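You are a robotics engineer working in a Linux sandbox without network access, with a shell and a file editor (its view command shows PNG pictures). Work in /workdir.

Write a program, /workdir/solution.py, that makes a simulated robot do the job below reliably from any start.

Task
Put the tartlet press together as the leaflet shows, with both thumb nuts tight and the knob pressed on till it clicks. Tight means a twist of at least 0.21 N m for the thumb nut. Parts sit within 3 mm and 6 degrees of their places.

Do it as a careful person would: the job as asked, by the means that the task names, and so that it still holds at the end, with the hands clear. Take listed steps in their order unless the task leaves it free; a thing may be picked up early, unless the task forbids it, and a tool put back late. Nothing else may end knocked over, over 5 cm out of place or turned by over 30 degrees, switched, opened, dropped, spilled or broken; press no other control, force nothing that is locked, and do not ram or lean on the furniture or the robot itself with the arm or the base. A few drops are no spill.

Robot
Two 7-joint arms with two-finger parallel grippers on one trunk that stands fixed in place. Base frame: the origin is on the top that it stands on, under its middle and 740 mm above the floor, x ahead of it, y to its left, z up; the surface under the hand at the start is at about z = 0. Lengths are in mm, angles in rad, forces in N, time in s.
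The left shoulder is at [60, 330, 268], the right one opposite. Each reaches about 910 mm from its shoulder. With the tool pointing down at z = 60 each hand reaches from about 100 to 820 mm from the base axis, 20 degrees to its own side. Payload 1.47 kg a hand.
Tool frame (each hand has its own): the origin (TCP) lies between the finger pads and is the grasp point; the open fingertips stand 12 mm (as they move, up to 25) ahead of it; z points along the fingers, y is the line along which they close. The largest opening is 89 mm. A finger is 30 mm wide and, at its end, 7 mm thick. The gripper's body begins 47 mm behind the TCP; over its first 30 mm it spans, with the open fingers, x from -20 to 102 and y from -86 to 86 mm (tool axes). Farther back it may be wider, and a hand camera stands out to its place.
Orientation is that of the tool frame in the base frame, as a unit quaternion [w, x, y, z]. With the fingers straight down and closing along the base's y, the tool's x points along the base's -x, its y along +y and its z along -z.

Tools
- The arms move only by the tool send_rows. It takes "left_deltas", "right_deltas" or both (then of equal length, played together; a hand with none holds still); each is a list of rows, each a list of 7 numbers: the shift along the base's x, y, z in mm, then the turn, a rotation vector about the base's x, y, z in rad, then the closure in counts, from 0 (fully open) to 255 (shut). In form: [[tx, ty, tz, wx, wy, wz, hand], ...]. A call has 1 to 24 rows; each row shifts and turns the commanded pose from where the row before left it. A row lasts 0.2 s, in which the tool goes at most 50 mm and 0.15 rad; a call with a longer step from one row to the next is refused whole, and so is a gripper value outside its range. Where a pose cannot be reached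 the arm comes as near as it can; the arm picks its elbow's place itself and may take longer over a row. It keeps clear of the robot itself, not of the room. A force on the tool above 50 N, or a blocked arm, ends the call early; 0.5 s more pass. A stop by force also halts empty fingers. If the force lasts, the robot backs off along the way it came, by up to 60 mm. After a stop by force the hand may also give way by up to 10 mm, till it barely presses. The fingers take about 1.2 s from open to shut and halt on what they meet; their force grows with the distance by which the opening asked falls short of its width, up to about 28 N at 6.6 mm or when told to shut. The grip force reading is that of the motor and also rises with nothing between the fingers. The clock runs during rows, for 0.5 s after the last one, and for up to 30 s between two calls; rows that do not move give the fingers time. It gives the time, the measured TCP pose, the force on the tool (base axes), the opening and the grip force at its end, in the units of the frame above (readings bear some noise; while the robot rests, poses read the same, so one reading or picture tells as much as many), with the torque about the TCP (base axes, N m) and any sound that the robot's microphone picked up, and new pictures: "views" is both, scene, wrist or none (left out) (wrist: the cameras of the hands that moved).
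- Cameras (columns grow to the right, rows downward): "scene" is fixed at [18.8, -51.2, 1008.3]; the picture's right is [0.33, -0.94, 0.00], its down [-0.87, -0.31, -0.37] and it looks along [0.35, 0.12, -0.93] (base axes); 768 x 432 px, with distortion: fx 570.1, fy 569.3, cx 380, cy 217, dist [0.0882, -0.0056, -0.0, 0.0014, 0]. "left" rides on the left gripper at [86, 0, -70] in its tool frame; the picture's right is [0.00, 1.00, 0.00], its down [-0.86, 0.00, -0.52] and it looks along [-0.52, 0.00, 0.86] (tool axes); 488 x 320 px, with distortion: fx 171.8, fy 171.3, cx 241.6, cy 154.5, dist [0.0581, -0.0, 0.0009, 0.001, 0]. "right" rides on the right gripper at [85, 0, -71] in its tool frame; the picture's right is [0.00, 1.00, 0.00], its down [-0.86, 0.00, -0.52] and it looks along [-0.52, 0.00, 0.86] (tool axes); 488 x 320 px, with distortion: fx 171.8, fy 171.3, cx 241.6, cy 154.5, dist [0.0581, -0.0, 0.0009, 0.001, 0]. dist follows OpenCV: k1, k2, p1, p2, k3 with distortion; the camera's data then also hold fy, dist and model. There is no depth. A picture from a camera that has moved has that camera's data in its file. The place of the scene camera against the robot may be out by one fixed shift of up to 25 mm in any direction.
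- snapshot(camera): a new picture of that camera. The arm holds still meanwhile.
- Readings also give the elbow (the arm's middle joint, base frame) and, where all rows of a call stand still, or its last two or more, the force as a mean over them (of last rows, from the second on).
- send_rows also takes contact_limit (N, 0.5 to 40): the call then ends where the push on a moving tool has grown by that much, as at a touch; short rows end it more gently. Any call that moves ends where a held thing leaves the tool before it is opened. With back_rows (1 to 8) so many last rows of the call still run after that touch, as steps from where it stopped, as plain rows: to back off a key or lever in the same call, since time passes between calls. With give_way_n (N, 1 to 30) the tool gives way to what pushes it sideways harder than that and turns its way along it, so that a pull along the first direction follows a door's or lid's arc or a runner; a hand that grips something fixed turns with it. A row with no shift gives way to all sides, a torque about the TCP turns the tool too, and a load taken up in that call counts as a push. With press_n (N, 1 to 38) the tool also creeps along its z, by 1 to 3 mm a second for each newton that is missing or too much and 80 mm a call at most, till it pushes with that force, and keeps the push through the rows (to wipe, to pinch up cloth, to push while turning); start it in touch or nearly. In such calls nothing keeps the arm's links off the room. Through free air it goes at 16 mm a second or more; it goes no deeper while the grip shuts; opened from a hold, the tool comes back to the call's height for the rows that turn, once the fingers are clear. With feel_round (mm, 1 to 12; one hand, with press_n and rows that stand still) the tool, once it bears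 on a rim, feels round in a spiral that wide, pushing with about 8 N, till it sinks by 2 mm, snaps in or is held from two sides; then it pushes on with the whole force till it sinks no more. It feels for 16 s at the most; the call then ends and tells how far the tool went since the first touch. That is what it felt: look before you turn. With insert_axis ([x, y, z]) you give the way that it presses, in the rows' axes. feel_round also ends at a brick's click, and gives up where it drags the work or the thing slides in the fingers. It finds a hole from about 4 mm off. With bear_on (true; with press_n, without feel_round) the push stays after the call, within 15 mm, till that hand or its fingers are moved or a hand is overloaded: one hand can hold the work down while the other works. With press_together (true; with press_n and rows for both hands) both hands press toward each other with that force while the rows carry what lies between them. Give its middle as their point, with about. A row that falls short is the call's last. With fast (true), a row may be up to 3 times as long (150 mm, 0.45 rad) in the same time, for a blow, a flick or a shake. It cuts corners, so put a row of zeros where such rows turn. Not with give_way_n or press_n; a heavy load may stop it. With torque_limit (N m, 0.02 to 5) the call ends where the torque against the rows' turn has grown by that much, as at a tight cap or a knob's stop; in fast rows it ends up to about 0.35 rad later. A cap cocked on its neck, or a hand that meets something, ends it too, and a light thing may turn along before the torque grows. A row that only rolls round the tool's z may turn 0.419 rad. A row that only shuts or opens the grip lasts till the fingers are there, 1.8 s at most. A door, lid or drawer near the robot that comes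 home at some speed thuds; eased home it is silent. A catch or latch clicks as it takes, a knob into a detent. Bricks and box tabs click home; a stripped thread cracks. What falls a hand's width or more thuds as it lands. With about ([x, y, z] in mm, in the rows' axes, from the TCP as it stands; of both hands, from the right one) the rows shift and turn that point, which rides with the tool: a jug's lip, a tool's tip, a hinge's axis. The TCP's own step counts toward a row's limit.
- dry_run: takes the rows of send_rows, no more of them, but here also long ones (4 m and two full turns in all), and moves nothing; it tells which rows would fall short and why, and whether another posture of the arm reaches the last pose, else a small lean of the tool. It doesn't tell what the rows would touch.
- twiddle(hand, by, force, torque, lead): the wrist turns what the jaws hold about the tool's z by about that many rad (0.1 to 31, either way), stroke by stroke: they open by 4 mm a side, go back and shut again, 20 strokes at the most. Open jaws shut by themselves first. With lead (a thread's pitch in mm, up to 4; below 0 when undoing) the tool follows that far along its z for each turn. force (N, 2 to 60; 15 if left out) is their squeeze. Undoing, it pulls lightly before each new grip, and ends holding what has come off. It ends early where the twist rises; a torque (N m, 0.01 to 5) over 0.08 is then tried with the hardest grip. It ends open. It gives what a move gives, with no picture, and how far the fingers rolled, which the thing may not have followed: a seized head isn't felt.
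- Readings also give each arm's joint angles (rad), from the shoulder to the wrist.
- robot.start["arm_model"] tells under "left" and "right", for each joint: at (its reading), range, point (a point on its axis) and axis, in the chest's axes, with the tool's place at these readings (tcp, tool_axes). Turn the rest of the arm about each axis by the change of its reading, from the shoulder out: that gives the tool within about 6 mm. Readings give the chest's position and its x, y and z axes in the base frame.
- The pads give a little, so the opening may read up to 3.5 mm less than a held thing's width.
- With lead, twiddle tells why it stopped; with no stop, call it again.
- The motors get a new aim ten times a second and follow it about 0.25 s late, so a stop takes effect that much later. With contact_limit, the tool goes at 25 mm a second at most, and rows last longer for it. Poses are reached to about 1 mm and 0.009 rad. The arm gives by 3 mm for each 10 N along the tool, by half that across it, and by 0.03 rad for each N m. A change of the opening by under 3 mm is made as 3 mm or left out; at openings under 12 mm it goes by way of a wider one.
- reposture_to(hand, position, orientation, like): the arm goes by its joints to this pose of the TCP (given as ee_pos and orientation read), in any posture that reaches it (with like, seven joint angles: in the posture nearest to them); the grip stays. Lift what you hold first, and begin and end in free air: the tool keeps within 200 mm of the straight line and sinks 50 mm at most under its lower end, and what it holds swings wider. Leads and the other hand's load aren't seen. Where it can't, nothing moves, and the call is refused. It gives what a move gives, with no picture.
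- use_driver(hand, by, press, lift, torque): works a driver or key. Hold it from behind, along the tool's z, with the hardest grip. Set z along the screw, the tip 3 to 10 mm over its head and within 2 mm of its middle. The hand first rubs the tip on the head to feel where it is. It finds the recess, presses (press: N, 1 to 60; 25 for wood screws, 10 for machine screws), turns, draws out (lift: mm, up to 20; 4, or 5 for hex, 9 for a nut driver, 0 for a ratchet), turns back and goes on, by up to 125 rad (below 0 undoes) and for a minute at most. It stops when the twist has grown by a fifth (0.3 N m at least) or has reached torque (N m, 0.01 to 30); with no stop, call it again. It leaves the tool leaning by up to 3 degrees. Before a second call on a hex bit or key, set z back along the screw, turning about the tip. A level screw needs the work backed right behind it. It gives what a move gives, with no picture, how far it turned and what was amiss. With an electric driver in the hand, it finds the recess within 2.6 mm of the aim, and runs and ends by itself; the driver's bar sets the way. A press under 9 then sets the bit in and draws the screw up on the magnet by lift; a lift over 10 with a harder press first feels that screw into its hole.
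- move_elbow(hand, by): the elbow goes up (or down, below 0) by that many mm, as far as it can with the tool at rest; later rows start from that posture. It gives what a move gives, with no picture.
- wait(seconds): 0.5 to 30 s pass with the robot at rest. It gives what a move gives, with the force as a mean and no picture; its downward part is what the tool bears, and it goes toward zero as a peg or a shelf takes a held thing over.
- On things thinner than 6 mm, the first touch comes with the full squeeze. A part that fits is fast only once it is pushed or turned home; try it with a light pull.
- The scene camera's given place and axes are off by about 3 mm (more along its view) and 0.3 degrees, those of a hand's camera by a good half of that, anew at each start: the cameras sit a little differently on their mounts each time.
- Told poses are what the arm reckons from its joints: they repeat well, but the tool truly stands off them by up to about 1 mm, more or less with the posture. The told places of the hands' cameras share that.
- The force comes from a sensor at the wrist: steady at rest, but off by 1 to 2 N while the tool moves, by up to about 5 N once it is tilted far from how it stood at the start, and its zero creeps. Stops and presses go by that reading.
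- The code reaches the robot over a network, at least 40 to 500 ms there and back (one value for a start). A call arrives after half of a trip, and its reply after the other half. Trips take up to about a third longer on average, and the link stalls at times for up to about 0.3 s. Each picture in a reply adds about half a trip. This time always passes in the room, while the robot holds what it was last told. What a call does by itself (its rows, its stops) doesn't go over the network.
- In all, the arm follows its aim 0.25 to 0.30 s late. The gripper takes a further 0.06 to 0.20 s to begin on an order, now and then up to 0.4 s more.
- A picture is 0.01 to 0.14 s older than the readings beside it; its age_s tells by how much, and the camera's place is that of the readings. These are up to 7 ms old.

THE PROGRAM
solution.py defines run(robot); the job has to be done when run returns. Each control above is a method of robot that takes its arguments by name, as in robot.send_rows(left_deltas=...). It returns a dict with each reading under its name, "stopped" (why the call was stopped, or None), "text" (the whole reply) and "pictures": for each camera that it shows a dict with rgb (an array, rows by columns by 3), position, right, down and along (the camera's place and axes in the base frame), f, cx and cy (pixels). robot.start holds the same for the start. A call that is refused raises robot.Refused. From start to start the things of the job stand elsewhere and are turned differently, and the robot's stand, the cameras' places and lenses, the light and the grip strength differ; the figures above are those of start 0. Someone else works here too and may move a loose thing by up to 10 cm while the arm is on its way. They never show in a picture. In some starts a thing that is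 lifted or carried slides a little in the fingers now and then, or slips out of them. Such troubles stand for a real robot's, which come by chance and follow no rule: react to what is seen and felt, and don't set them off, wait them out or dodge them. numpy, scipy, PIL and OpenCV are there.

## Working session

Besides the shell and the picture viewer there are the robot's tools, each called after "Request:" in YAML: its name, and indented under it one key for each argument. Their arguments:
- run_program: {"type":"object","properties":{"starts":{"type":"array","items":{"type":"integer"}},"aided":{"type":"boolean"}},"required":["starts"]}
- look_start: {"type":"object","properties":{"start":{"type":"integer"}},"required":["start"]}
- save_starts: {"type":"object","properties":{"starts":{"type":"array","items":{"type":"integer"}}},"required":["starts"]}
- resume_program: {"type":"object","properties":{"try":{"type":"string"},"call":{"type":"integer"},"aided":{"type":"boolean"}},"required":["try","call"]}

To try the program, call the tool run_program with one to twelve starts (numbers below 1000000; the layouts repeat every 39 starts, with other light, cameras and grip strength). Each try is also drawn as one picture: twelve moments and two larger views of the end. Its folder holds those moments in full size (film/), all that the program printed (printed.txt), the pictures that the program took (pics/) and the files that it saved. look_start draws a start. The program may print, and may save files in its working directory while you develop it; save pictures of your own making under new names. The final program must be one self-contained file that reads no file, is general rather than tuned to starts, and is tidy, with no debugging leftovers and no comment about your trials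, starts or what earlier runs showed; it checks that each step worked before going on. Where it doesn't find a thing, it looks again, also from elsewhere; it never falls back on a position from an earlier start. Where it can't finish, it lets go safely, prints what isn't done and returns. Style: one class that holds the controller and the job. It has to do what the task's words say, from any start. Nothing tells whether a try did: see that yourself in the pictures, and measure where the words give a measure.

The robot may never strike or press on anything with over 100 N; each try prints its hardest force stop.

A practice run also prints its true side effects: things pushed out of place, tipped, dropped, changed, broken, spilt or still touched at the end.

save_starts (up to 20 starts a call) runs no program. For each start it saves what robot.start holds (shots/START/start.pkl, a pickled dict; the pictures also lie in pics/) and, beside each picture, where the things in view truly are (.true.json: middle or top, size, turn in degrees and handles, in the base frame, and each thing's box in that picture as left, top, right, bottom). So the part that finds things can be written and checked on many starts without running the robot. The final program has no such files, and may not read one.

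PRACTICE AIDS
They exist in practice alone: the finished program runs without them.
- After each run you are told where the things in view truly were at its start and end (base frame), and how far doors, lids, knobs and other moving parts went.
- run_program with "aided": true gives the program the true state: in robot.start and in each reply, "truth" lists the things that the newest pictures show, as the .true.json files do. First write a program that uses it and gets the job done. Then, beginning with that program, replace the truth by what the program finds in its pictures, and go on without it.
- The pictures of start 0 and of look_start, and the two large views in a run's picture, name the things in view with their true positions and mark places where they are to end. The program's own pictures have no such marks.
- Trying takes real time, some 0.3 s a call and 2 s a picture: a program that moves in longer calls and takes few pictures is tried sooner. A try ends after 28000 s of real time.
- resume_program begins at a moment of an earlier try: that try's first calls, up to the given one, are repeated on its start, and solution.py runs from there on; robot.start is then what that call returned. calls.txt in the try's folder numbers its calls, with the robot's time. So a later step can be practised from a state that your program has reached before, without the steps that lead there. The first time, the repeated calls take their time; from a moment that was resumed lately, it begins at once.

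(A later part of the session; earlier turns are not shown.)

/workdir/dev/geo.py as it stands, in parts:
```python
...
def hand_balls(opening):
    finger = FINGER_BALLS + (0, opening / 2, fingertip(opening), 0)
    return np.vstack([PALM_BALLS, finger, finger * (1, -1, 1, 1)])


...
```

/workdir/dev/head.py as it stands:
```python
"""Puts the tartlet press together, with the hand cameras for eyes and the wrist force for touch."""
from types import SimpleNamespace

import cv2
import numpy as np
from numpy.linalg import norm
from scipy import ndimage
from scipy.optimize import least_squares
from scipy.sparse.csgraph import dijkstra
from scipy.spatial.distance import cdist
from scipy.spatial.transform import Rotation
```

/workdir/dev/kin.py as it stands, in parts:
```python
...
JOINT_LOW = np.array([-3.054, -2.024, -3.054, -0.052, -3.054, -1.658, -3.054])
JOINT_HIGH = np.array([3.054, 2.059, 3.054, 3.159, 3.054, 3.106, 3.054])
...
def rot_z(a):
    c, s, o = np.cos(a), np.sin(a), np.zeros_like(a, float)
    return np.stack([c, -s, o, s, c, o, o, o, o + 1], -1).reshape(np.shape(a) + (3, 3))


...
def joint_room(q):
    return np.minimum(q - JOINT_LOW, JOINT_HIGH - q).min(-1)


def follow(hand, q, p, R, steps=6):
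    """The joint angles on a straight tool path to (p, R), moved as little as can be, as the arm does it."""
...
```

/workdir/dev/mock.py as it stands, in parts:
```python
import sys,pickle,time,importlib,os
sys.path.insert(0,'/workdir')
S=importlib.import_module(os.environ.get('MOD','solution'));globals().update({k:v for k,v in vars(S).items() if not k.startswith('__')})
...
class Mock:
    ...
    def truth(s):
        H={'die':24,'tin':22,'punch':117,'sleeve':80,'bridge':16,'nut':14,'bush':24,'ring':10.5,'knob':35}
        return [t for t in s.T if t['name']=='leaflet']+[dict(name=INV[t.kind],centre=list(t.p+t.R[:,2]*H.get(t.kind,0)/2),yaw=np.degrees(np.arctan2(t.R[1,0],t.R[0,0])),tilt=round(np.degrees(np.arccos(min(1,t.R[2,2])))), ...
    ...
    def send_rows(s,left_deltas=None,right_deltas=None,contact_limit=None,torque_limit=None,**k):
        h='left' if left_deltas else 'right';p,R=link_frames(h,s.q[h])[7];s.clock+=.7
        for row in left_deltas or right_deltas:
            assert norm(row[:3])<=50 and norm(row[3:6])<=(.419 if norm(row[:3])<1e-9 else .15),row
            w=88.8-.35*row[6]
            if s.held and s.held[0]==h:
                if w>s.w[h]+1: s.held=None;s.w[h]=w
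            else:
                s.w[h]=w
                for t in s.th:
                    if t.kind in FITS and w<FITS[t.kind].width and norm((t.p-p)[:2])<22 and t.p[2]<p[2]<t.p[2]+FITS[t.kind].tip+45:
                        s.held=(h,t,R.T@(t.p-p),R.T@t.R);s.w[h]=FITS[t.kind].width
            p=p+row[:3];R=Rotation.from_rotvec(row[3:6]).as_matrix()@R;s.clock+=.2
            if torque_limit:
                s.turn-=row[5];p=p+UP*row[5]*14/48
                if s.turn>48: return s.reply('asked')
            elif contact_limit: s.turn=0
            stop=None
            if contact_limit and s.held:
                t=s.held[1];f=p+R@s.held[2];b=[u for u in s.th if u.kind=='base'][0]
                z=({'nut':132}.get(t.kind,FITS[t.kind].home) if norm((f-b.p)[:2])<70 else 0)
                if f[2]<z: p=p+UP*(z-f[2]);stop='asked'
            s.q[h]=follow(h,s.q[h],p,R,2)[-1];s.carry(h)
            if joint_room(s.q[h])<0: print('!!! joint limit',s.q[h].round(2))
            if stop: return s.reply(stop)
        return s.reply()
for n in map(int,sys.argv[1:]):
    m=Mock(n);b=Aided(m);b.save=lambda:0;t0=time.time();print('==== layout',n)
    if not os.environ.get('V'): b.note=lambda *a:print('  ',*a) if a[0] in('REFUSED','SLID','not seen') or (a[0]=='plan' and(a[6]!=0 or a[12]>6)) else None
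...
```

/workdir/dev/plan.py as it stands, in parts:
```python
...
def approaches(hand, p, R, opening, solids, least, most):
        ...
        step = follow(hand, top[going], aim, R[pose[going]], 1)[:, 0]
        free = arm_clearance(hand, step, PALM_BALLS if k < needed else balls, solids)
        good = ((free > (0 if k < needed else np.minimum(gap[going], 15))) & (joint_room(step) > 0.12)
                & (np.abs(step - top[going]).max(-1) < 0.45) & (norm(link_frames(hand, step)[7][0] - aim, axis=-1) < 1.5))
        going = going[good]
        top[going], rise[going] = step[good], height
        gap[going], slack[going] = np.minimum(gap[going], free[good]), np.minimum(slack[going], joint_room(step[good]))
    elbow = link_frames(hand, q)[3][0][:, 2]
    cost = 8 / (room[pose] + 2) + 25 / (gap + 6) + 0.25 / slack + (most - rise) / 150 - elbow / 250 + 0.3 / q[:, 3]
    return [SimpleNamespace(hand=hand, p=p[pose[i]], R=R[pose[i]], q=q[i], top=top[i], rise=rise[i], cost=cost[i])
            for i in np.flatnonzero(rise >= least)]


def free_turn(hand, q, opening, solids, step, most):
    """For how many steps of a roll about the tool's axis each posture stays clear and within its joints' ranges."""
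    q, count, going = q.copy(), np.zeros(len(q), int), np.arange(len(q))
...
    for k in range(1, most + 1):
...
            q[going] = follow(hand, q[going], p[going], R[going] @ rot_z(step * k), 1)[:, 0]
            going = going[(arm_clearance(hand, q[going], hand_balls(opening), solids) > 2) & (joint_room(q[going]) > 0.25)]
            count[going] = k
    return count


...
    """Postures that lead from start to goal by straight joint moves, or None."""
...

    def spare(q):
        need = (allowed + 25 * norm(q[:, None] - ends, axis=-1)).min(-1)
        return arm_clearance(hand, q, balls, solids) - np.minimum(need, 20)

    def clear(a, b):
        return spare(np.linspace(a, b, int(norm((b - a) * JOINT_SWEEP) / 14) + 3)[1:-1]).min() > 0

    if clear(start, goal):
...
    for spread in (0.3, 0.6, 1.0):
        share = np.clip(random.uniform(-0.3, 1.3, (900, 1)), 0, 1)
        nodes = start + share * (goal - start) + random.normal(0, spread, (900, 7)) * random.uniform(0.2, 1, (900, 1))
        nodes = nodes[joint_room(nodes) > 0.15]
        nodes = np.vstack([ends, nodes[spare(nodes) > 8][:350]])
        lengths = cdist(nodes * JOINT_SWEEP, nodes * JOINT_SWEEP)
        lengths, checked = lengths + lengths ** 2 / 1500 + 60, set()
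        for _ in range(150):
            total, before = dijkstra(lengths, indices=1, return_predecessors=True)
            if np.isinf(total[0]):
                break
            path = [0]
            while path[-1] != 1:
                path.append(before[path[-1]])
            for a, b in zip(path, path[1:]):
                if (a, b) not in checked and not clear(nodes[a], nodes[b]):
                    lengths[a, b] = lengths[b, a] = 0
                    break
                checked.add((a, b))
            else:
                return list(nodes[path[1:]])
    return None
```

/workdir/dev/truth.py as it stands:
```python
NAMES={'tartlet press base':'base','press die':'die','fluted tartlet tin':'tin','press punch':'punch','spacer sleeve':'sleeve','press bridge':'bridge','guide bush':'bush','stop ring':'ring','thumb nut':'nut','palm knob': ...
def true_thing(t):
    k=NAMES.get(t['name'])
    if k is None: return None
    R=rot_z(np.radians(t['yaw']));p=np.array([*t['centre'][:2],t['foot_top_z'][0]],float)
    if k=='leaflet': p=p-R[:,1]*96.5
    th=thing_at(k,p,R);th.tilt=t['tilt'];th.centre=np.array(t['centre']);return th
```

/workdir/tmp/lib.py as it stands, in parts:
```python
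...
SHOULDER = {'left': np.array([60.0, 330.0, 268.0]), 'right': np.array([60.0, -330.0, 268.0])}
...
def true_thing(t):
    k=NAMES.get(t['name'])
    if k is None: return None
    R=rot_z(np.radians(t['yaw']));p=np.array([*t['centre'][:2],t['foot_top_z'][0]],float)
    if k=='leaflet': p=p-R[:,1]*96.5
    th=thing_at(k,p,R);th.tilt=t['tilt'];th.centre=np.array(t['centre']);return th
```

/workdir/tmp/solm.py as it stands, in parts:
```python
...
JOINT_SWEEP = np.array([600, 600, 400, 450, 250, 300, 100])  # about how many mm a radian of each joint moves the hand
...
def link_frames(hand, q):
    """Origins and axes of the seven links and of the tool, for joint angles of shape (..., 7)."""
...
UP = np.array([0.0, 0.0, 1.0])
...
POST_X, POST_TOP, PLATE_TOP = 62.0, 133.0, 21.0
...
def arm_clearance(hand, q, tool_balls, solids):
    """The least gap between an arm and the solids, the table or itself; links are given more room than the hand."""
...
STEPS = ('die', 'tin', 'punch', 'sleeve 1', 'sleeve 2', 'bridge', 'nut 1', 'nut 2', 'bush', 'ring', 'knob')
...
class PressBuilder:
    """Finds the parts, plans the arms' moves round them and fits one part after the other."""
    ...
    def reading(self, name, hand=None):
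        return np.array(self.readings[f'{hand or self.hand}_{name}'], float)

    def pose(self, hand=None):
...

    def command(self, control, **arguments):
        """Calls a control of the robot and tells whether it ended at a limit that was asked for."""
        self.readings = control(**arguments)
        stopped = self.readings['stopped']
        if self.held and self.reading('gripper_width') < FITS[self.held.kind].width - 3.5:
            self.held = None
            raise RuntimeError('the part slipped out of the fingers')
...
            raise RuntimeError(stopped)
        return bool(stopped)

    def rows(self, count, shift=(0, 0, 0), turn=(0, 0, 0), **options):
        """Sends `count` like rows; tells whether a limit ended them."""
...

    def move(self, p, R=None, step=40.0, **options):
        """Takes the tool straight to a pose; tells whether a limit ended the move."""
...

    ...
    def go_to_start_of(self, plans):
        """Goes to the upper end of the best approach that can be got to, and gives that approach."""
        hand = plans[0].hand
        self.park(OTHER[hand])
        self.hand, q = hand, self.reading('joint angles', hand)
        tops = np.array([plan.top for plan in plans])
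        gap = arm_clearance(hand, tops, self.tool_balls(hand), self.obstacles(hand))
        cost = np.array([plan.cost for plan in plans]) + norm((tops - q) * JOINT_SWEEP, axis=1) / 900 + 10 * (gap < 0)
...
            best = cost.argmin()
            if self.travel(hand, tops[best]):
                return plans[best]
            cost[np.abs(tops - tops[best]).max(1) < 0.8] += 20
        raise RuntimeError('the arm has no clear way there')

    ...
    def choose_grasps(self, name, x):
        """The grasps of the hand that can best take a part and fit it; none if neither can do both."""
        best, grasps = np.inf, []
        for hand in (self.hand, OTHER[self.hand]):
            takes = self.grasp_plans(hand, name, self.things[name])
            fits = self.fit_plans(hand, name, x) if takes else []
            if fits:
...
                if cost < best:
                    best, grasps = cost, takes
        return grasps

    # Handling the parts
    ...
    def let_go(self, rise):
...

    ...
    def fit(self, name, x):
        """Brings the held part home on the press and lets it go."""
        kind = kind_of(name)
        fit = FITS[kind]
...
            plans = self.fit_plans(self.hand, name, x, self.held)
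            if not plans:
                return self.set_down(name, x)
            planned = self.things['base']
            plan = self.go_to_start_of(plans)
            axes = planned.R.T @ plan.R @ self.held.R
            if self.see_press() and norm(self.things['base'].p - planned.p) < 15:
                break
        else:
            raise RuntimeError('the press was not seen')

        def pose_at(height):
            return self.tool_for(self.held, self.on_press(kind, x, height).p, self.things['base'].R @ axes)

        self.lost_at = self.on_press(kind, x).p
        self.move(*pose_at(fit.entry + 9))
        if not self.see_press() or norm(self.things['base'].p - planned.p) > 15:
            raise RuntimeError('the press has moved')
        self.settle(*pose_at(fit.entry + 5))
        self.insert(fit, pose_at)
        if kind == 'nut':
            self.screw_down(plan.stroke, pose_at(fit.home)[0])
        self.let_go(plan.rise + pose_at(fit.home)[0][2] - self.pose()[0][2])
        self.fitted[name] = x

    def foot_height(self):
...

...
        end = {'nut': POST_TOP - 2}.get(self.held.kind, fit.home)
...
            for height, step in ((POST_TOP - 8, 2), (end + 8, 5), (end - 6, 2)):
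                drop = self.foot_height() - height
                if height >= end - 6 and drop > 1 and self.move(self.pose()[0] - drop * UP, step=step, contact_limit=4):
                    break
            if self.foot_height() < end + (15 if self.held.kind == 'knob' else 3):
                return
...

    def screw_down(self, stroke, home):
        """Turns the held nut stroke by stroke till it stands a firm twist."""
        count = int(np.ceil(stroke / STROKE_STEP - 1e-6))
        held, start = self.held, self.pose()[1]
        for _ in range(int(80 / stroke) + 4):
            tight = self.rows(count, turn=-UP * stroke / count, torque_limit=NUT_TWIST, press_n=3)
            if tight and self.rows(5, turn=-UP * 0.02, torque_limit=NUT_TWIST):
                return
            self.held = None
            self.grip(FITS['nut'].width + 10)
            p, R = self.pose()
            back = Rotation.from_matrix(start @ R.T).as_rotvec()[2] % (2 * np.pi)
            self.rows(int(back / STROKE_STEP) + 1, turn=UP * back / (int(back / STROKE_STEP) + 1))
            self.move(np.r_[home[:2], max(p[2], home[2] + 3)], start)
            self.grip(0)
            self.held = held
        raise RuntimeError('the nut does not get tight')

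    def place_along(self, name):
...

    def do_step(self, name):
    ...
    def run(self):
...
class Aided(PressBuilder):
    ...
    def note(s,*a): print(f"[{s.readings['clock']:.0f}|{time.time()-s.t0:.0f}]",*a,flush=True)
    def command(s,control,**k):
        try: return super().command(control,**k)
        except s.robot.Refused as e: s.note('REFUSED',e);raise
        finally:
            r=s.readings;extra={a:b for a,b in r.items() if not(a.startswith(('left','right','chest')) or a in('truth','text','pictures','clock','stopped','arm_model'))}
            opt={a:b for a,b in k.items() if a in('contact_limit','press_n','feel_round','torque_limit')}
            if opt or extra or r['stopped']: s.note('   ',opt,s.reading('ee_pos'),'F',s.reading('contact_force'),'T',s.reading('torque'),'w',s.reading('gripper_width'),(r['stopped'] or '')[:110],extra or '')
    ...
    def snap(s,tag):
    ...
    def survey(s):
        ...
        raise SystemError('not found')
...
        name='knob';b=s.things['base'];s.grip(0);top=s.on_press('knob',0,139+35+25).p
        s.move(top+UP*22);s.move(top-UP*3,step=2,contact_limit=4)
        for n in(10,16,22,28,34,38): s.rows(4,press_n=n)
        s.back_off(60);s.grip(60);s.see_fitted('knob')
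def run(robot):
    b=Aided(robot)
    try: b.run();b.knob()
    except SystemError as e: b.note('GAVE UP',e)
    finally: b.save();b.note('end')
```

```bash
cd /workdir && python - <<'E'
import re
s=open('dev/job0.py').read()
s=s.replace("""        if stopped and 'asked' not in stopped:
            raise""","""        if stopped and 'asked' not in stopped and 'feel_round' not in arguments:
            raise""")
s=s.replace("""            if fits:
                cost = min(plan.cost for plan in takes) + min(plan.cost for plan in fits) + 1.2 * (hand != self.hand)
""","""            if fits:
                ways = cdist([plan.top * JOINT_SWEEP for plan in takes], [plan.top * JOINT_SWEEP for plan in fits]) / 700
                for plan, rest in zip(takes, (ways + [plan.cost for plan in fits]).min(1)):
                    plan.cost += rest
                cost = min(plan.cost for plan in takes) + 1.2 * (hand != self.hand)
""")
s=s.replace("norm((tops - q) * JOINT_SWEEP, axis=1) / 900","norm((tops - q) * JOINT_SWEEP, axis=1) / 700")
a=s.index("    def insert(");b=s.index("    def screw_down")
s=s[:a]+'''    def insert(self, fit, pose_at):
        """Lowers the held part till it bears where it should, feeling round for the way in where it stops short."""
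        kind = self.held.kind
        end = POST_TOP - 2 if kind == 'nut' else fit.home
        self.move(self.pose()[0] - (self.foot_height() - max(min(fit.entry, POST_TOP) - 9, end - 6)) * UP, step=2.5, contact_limit=4)
        for _ in range(5):
            height = self.foot_height()
            if height < end + (4.5 if kind == 'knob' else 2.5):
                return
            self.rows(int(min(height - end, 70) / 3) + 3, press_n=6, give_way_n=2)
            if self.foot_height() > max(height - 2, end + 4):
                self.rows(2, press_n=6, feel_round=5)
        raise RuntimeError('the part does not go in')

    def press_on(self):
        """Pushes the held knob harder and harder; tells whether it clicked."""
        for force in (12, 17, 21, 25):
            self.rows(4, press_n=force)
            if self.readings.get('heard'):
                return True
        return False

'''+s[b:]
s=s.replace("""        self.let_go(plan.rise + pose_at""","""        if kind == 'knob':
            self.clicked = self.press_on()
        self.let_go(plan.rise + pose_at""")
open('dev/job0.py','w').write(s)
s=open('dev/stub.py').read()
s=s.replace("s.note('REFUSED',e);raise","s.note('REFUSED',e,k.get('hand'),s.reading('joint angles',k.get('hand')).round(2).tolist(),np.round(k.get('like',0),2).tolist());raise")
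s=s.replace("try: b.run();b.knob()","try: b.run()").replace("except SystemError as e","except (SystemError,RuntimeError) as e")
s=s.replace("    def knob(s):","""    def screw_down(s,stroke,home):
        super().screw_down(stroke,home)
        if 'nut 1' in s.fitted: return
        def yaw(): return [t.R[:2,0].round(3) for t in s.snap('nut test') if t.kind=='nut' and t.p[2]>100]
        s.note('undo test',yaw())
        for lim in(.1,.2,.3,.45):
            s.rows(10,turn=UP*.005,torque_limit=lim);s.note('undo',lim,yaw())
        s.rows(20,turn=-UP*.02,torque_limit=.3);s.note('redo',yaw())
    def knob(s):""")
open('dev/stub.py','w').write(s)
E
cat > dev/build.sh <<'E'
cd /workdir; cat dev/head.py dev/kin.py dev/geo.py dev/plan.py dev/job0.py dev/truth.py dev/stub.py > solution.py
E
sh dev/build.sh; sed -i "s#sys.path.insert(0,'/workdir')#sys.path[:0]=['/workdir','/workdir/tmp']#" dev/mock.py
python - <<'E'
s=open('/workdir/dev/mock.py').read()
s=s.replace("            stop=None\n            if contact_limit and s.held:","            stop=None\n            if k.get('press_n') and not torque_limit: p=p-UP*4\n            if (contact_limit or k.get('press_n') and not torque_limit) and s.held:")
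s=s.replace("p=p+UP*(z-f[2]);stop='asked'","p=p+UP*(z-f[2]);stop='asked' if contact_limit else None")
s=s.replace("b.save=lambda:0;","b.save=lambda:0;b.screw_down=lambda *a:PressBuilder.screw_down(b,*a);")
open('/workdir/dev/mock.py','w').write(s)
E
cp solution.py tmp/solm.py; cd tmp; (MOD=solm OMP_NUM_THREADS=1 nohup python ../dev/mock.py $(seq 0 2 38) > mock.txt 2>&1 &); MOD=solm OMP_NUM_THREADS=1 timeout 570 python ../dev/mock.py $(seq 1 2 38) | cut -c1-200; cat mock.txt | cut -c1-200
```

```text
==== layout 1
   clock 515 calls 290 cpu 19
==== layout 3
   clock 499 calls 280 cpu 16
==== layout 5
   clock 557 calls 310 cpu 12
==== layout 7
   clock 481 calls 261 cpu 12
==== layout 9
   plan left [-94.  78.  39.] yaw 2.36 lean -0.6 q [ 1.11 -0.27  1.37  2.83 -0.69  0.54 -0.84] rise 190 cost -0.3 
bush: the arm has no clear way there
   plan left [315. 212. 144.] yaw -2.36 lean -0.6 q [ 1.47 -0.64 -0.6   2.82 -0.99  1.26 -0.84] rise 106 cost 0.8 
   clock 566 calls 305 cpu 31
==== layout 11
   clock 488 calls 269 cpu 9
==== layout 13
   clock 524 calls 285 cpu 13
==== layout 15
   plan left [80. 66. 39.] yaw -2.88 lean 0.6 q [ 1.59 -0.13 -0.47  2.87  0.88  0.72 -2.52] rise 190 cost -0.1 
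   plan left [318.   3.  39.] yaw -2.36 lean 0.6 q [ 1.29  0.35 -0.64  2.33  1.06  0.97 -2.52] rise 150 cost -1.0 
   clock 512 calls 286 cpu 16
==== layout 17
   clock 554 calls 323 cpu 17
==== layout 19
   clock 529 calls 293 cpu 17
==== layout 21
   clock 578 calls 350 cpu 18
==== layout 23
   clock 513 calls 295 cpu 16
==== layout 25
   clock 529 calls 311 cpu 17
==== layout 27
   plan left [106. -15.  31.] yaw -0.79 lean -0.3 q [ 1.52  0.17 -0.15  2.46  0.27  0.79  0.36] rise 190 cost 0.7 
   plan left [405.  90.  31.] yaw 0.26 lean -0.3 q [ 1.11  0.4  -0.61  2.2   0.56  0.91  0.36] rise 150 cost -1.1 
   clock 566 calls 329 cpu 18
==== layout 29
   plan left [158. 167.  31.] yaw 3.14 lean 0.6 q [ 1.43 -0.13 -0.79  2.85  0.35  0.89 -2.76] rise 190 cost -0.6 
nut 2: there is no free spot for the part
nut 2: there is no free spot for the part
nut 2: there is no free spot for the part
nut 2: there is no free spot for the part
nut 2: there is no free spot for the part
nut 2: there is no free spot for the part
FAILED the nut 2 could not be fitted
   clock 367 calls 214 cpu 33
==== layout 31
ring: the arm has no clear way there
ring: the arm has no clear way there
ring: the arm has no clear way there
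ring: the arm has no clear way there
ring: the arm has no clear way there
ring: the arm has no clear way there
FAILED the ring could not be fitted
   clock 482 calls 274 cpu 181
==== layout 33
   clock 525 calls 310 cpu 16
==== layout 35
   clock 483 calls 275 cpu 11
==== layout 37
   clock 502 calls 276 cpu 14
==== layout 0
   clock 531 calls 290 cpu 14
==== layout 2
   clock 462 calls 272 cpu 10
==== layout 4
   plan right [ 52. -74.  31.] yaw -0.79 lean -0.3 q [ 0.55  0.09  0.55  2.74 -2.32 -0.33 -2.04] rise 190 cost -0.1 
   plan right [360.  90.  31.] yaw -2.88 lean -0.3 q [ 0.8   0.4   0.16  2.22 -0.73  0.38 -1.8 ] rise 150 cost -1.1 
   clock 633 calls 369 cpu 12
==== layout 6
   clock 510 calls 290 cpu 11
==== layout 8
   clock 550 calls 315 cpu 13
==== layout 10
   clock 514 calls 292 cpu 14
==== layout 12
   plan left [87. 60. 39.] yaw 3.14 lean 0.6 q [ 2.59 -0.36 -1.54  2.78  0.27  0.68 -2.28] rise 190 cost -0.3 
   plan left [355. -45.  39.] yaw -0.0 lean 0.6 q [ 1.74  0.39 -0.74  2.38 -1.03  0.31  2.04] rise 150 cost -1.1 
   clock 575 calls 324 cpu 14
==== layout 14
   clock 484 calls 268 cpu 16
==== layout 16
   clock 507 calls 286 cpu 17
==== layout 18
   clock 625 calls 357 cpu 14
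==== layout 20
   clock 528 calls 285 cpu 15
==== layout 22
   clock 516 calls 292 cpu 22
==== layout 24
   clock 578 calls 334 cpu 16
==== layout 26
   plan left [-63. -67.  31.] yaw -2.09 lean -0.6 q [ 1.08  0.95  1.05  1.78 -0.74  1.58  0.36] rise 190 cost 0.2 
   plan left [269. -50.  31.] yaw -1.83 lean -0.6 q [ 1.68  0.62 -0.5   1.9  -0.07  1.18 -0.6 ] rise 150 cost -0.5 
   plan left [111.   3.  39.] yaw 0.0 lean -0.6 q [0.7  0.16 0.42 2.54 0.65 0.85 0.6 ] rise 190 cost -0.7 
   plan left [266. -47.  39.] yaw -2.62 lean -0.6 q [ 0.83  0.39  0.5   2.22 -0.94  1.02 -0.6 ] rise 150 cost -0.8 
   clock 583 calls 312 cpu 31
==== layout 28
   clock 543 calls 304 cpu 13
==== layout 30
   clock 622 calls 362 cpu 10
==== layout 32
   clock 529 calls 289 cpu 15
==== layout 34
   plan left [106.  41.  31.] yaw 0.0 lean -0.6 q [ 2.24  0.21 -1.14  2.62  0.9   0.99  0.36] rise 190 cost -0.4 
   plan left [356.  42.  31.] yaw -2.62 lean -0.6 q [ 1.52  0.29 -0.54  2.45 -0.87  0.61 -0.84] rise 150 cost -0.6 
   clock 529 calls 289 cpu 21
==== layout 36
!!! joint limit [ 1.31  1.4  -1.88  2.33 -1.91 -1.67  1.01]
!!! joint limit [ 1.31  1.4  -1.88  2.33 -1.91 -1.67  1.01]
   clock 628 calls 373 cpu 29
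==== layout 38
   clock 515 calls 274 cpu 16
```

```bash
cd /workdir/tmp && (MOD=solm V=1 timeout 100 python ../dev/mock.py 31 | grep -E "plan|ring" | tail -8 | cut -c1-200) & cd /workdir/tmp; MOD=solm V=1 timeout 200 python ../dev/mock.py 36 | grep -B2 -A1 -E "!!!" | cut -c1-200; MOD=solm V=1 timeout 200 python ../dev/mock.py 29 | grep -E "plan" | tail -12 | cut -c1-200; python - <<'E'
from lib import *
import pickle
T=pickle.load(open('allt.pkl','rb'))
for s in range(39):
    b=[true_thing(t) for t in T[s] if 'base' in t['name']][0]
    d=sorted((round(norm((b.p+b.R@(x,0,0)-S)[:2])),h) for x in(-62,62) for h,S in SHOULDER.items())
    if d[0][0]<200: print(s,b.p,d)
E
wait
```

```text
[379|8]     {'torque_limit': 0.3, 'press_n': 3} [ 372.69356561 -260.00000323  147.19254047] F [0. 0. 0.] T [0. 0. 0.] w 28.4  
[385|8]     {'torque_limit': 0.3, 'press_n': 3} [ 372.69356574 -260.0000036   146.56737559] F [0. 0. 0.] T [0. 0. 0.] w 28.4  
!!! joint limit [ 1.31  1.4  -1.88  2.33 -1.91 -1.67  1.01]
[392|8]     {'torque_limit': 0.3, 'press_n': 3} [ 372.69356579 -260.00000385  146.56737541] F [0. 0. 0.] T [0. 0. 0.] w 28.4  
!!! joint limit [ 1.31  1.4  -1.88  2.33 -1.91 -1.67  1.01]
[399|8]     {'torque_limit': 0.3, 'press_n': 3} [ 372.69356356 -259.99999671  147.00073572] F [0. 0. 0.] T [0. 0. 0.] w 28.4 asked 
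[83|2] plan left [221. 322.  69.] yaw 0.79 lean -0.0 q [ 1.18 -0.41 -0.87  2.84  2.61 -0.64 -1.56] rise 157 cost 0.6 
[94|3] plan left [344. 202.  97.] yaw -0.26 lean 0.0 q [ 2.46 -0.48 -1.77  2.3   2.49 -0.85 -2.28] rise 190 cost -0.0 
[106|3] plan left [221. 322. 132.] yaw 0.79 lean 0.0 q [ 1.1  -0.61 -0.71  2.77  2.65 -0.92 -1.56] rise 155 cost -0.3 
[118|3] plan left [210. 604.  89.] yaw 1.83 lean 0.0 q [ 0.95 -0.58 -1.72  2.32  2.37 -0.89 -1.56] rise 190 cost 2.2 
[131|4] plan left [282. 335.  98.] yaw 0.26 lean 0.0 q [ 1.36 -0.36 -1.16  2.6   2.65 -0.75 -2.28] rise 171 cost 2.1 
[147|4] plan left [224. 525.  89.] yaw 2.36 lean 0.0 q [ 0.87 -0.48 -1.46  2.53  2.45 -0.81 -0.84] rise 190 cost 4.4 
[160|5] plan left [160. 309.  98.] yaw 2.09 lean -0.0 q [ 1.02 -0.69 -0.47  2.99  2.74 -0.83 -0.12] rise 171 cost 4.3 
[182|5] plan left [340. -85.  27.] yaw -0.16 lean 0.0 q [ 0.94  0.42  0.04  2.12 -0.03  0.6   0.84] rise 190 cost 1.0 
[201|5] plan left [221. 322. 128.] yaw 0.21 lean 0.0 q [ 1.19 -0.66 -0.77  2.79  2.59 -0.94 -2.04] rise 110 cost 0.4 
[220|7] plan left [386.  93.  27.] yaw 0.0 lean 0.0 q [ 0.73  0.19 -0.09  2.5   0.04  0.46  0.6 ] rise 190 cost 3.2 
[233|8] plan left [282. 335. 144.] yaw -0.0 lean 0.0 q [ 0.77 -1.14 -0.78  2.91 -0.73  1.31  0.6 ] rise 75 cost 3.3 3.4000000000000004
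[351|10] plan left [158. 167.  31.] yaw 3.14 lean 0.6 q [ 1.43 -0.13 -0.79  2.85  0.35  0.89 -2.76] rise 190 cost -0.6 
18 [144. 160.   0.] [(136, 'left'), (247, 'left'), (437, 'right'), (558, 'right')]
21 [237. 281.   0.] [(123, 'left'), (245, 'left'), (627, 'right'), (651, 'right')]
24 [295. 369.   0.] [(179, 'left'), (299, 'left'), (725, 'right'), (754, 'right')]
29 [221. 322.   0.] [(103, 'left'), (222, 'left'), (647, 'right'), (701, 'right')]
[168|4] plan left [ 75. 150.  27.] yaw 0.73 lean 0.0 q [-0.16 -0.3   1.4   2.81 -2.46 -0.47 -1.8 ] rise 110 cost 1.9 
[189|6] plan left [501. 215. 128.] yaw 0.56 lean -0.0 q [-0.02  0.09  0.28  2.24 -0.04  0.81  0.84] rise 110 cost -0.1 
[203|8] plan left [158. -39.  27.] yaw 0.52 lean 0.0 q [-0.58 -0.39  1.97  2.53  0.71  0.57  1.32] rise 190 cost 1.6 
[215|9] plan left [448. 182. 144.] yaw 0.52 lean -0.0 q [-0.26 -0.08  0.62  2.37  0.06  0.84  0.84] rise 75 cost 1.8 3.6
[335|15] plan left [-37.  89.  27.] yaw 2.09 lean 0.0 q [-0.13  0.53  1.83  2.92 -0.99  0.62 -1.56] rise 190 cost 5.7 
[354|18] plan left [554. 248. 144.] yaw 0.52 lean -0.0 q [-0.93  0.49  1.22  2.02 -0.55  1.01  1.08] rise 75 cost 1.6 4.2
[459|19] plan left [126.  56.  38.] yaw 2.88 lean 0.0 q [-0.81  0.39  1.97  2.87 -0.73  0.55 -1.56] rise 190 cost 1.0 
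[471|19] plan left [501. 215. 143.] yaw -2.62 lean -0.0 q [-1.14  0.67  1.55  2.17 -0.77  1.1  -1.8 ] rise 106 cost 0.2 
```

```bash
cd /workdir/tmp && cat > dbg.py <<'E'
import sys,os;os.environ['MOD']='solm';n=int(sys.argv[1]);sys.argv=sys.argv[:1]
exec(open('../dev/mock.py').read())
old=S.route
def route(hand,start,goal,balls,solids,random):
    t=time.time();r=old(hand,start,goal,balls,solids,random)
    if r is None:
        print('NOROUTE',hand,start.round(2),goal.round(2),link_frames(hand,goal)[7][0].round(),arm_clearance(hand,np.linspace(start,goal,20),balls,solids).round(),time.time()-t);pickle.dump((hand,start,goal,balls,solids),open(f'noroute{n}.pkl','wb'));raise SystemExit
    return r
S.route=route
m=Mock(n);b=Aided(m);b.save=lambda:0;b.note=lambda *a:0;b.screw_down=lambda *a:0
b.survey()
for name in STEPS:
    if name in b.things: b.do_step(name)
    else: b.fitted[name]=b.place_along(name)
E
python dbg.py 31; python dbg.py 9
```

```text
NOROUTE left [-1.28  0.59  1.79  2.01 -0.59  1.32  1.24] [-0.36 -0.99  1.79  1.64 -2.15 -1.35 -0.03] [-142.  -81.  137.] [ 70.  70.  70.  70.  70.  70.  63.  54.  53.  65.  70.  36.  -4. -38.
 -60. -28. -39. -57. -27.   9.] 6.468438625335693
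NOROUTE left [ 1.94 -0.61  0.87  2.58 -0.13  1.18 -1.2 ] [ 1.65 -0.12 -0.23  2.43 -0.74  1.05 -1.  ] [228. -23. 163.] [ 70.  70.  70.  67.  52.  42.  36.  13. -11. -32. -37. -56. -65. -54.
 -29.  -4.  17.  40.  49.  53.] 5.023364305496216
```

```bash
cd /workdir && python - <<'E'
s=open('dev/plan.py').read()
a=s.index("def route(")
s=s[:a]+'''def route(hand, start, goal, balls, solids, random):
    """Postures that lead from start to goal by straight joint moves, or None. Grows a tree from each end."""
    ends = np.array([start, goal])
    allowed = np.minimum(arm_clearance(hand, ends, balls, solids), 20) - 2

    def advance(a, b):
        """The farthest posture on the way from a to b that can be got to, and whether it is b."""
        q = np.linspace(a, b, int(norm((b - a) * JOINT_SWEEP) / 16) + 3)[1:]
        need = np.minimum((allowed + 25 * norm(q[:, None] - ends, axis=-1)).min(-1), 20)
        blocked = np.flatnonzero(arm_clearance(hand, q, balls, solids) < need)
        return (b, True) if not len(blocked) else (q[blocked[0] - 3] if blocked[0] > 2 else None, False)

    def grow(tree, aim):
        path = min(tree, key=lambda path: norm((path[-1] - aim) * JOINT_SWEEP))
        q, there = advance(path[-1], aim)
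        if q is None:
            return None, False
        tree.append(path + [q])
        return tree[-1], there

    if advance(start, goal)[1]:
        return [goal]
    trees = [[start]], [[goal]]
    for k in range(700):
        aim = start + random.uniform() * (goal - start) + random.normal(0, min(0.25 + k / 100, 1.3), 7)
        first = grow(trees[k % 2], np.clip(aim, JOINT_LOW + 0.15, JOINT_HIGH - 0.15))[0]
        second, met = grow(trees[1 - k % 2], first[-1]) if first else (None, False)
        if met:
            path = (first + second[-2::-1])[::1 - 2 * (k % 2)]
            break
    else:
        return None
    for _ in range(4):
        dense, path = [path[0]] + [q for a, b in zip(path, path[1:]) for q in np.linspace(a, b, 5)[1:]], [path[-1]]
        while len(dense) > 1:
            keep = next((i for i, q in enumerate(dense[:-2]) if advance(path[-1], q)[1]), len(dense) - 2)
            path.append(dense[keep])
            dense = dense[:keep + 1]
    return path[1:]
'''
a=s.index("def free_turn(");b=s.index("def route(")
s=s[:a]+'''def free_turn(hand, q, pivot, opening, solids, way):
    """How far each posture can swing its hand about an upright axis through `pivot`; `way` is -1 for clockwise."""
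    q, angle, going = q.copy(), np.zeros(len(q)), np.arange(len(q))
    p, R = link_frames(hand, q)[7]
    for turn in np.arange(0.2, 5.7, 0.2):
        if len(going):
            swing = rot_z(way * turn)
            q[going] = follow(hand, q[going], pivot + (p[going] - pivot) @ swing.T, swing @ R[going], 1)[:, 0]
            going = going[(arm_clearance(hand, q[going], hand_balls(opening), solids) > 3) & (joint_room(q[going]) > 0.25)]
            angle[going] = turn
    return angle


'''+s[b:]
s=s.replace("- elbow / 250 + 0.3 / q[:, 3]","- elbow / 250 + 0.3 / q[:, 3]\n    cost += 0.1 * np.abs(q[:, [2, 4]]).sum(1)")
open('dev/plan.py','w').write(s)
E
sed -i '/csgraph/d' dev/head.py
cd tmp && cat ../dev/head.py ../dev/kin.py ../dev/geo.py ../dev/plan.py ../dev/truth.py > lib.py && python - <<'E'
from lib import *
import pickle,time
for n in(31,9):
    a=pickle.load(open(f'noroute{n}.pkl','rb'))
    for seed in range(4):
        t=time.time();r=route(*a,np.random.default_rng(seed))
        print(n,round(time.time()-t,1),r and [(link_frames(a[0],q)[7][0].round().tolist()) for q in r], r and round(sum(norm((x-y)*JOINT_SWEEP) for x,y in zip([a[1]]+r,r))), round(norm((a[1]-a[2])*JOINT_SWEEP)))
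E
```

```text
31 2.5 [[115.0, -80.0, 954.0], [-142.0, -81.0, 137.0]] 3274 1428
31 1.4 [[-162.0, 94.0, 935.0], [-347.0, 355.0, 817.0], [-142.0, -81.0, 137.0]] 2247 1428
31 3.1 [[-9.0, 22.0, 434.0], [-49.0, 85.0, 439.0], [-30.0, 583.0, 234.0], [-164.0, -71.0, 153.0], [-142.0, -81.0, 137.0]] 3691 1428
31 1.6 [[2.0, 175.0, 1063.0], [-333.0, 353.0, 1025.0], [-142.0, -81.0, 137.0]] 2553 1428
9 0.8 [[213.0, 174.0, 209.0], [228.0, -23.0, 163.0]] 1171 579
9 1.0 [[-32.0, 92.0, 362.0], [70.0, 77.0, 546.0], [228.0, -23.0, 163.0]] 1304 579
9 0.8 [[246.0, 220.0, 661.0], [228.0, -23.0, 163.0]] 1416 579
9 0.5 [[242.0, 222.0, 241.0], [228.0, -23.0, 163.0]] 1241 579
```

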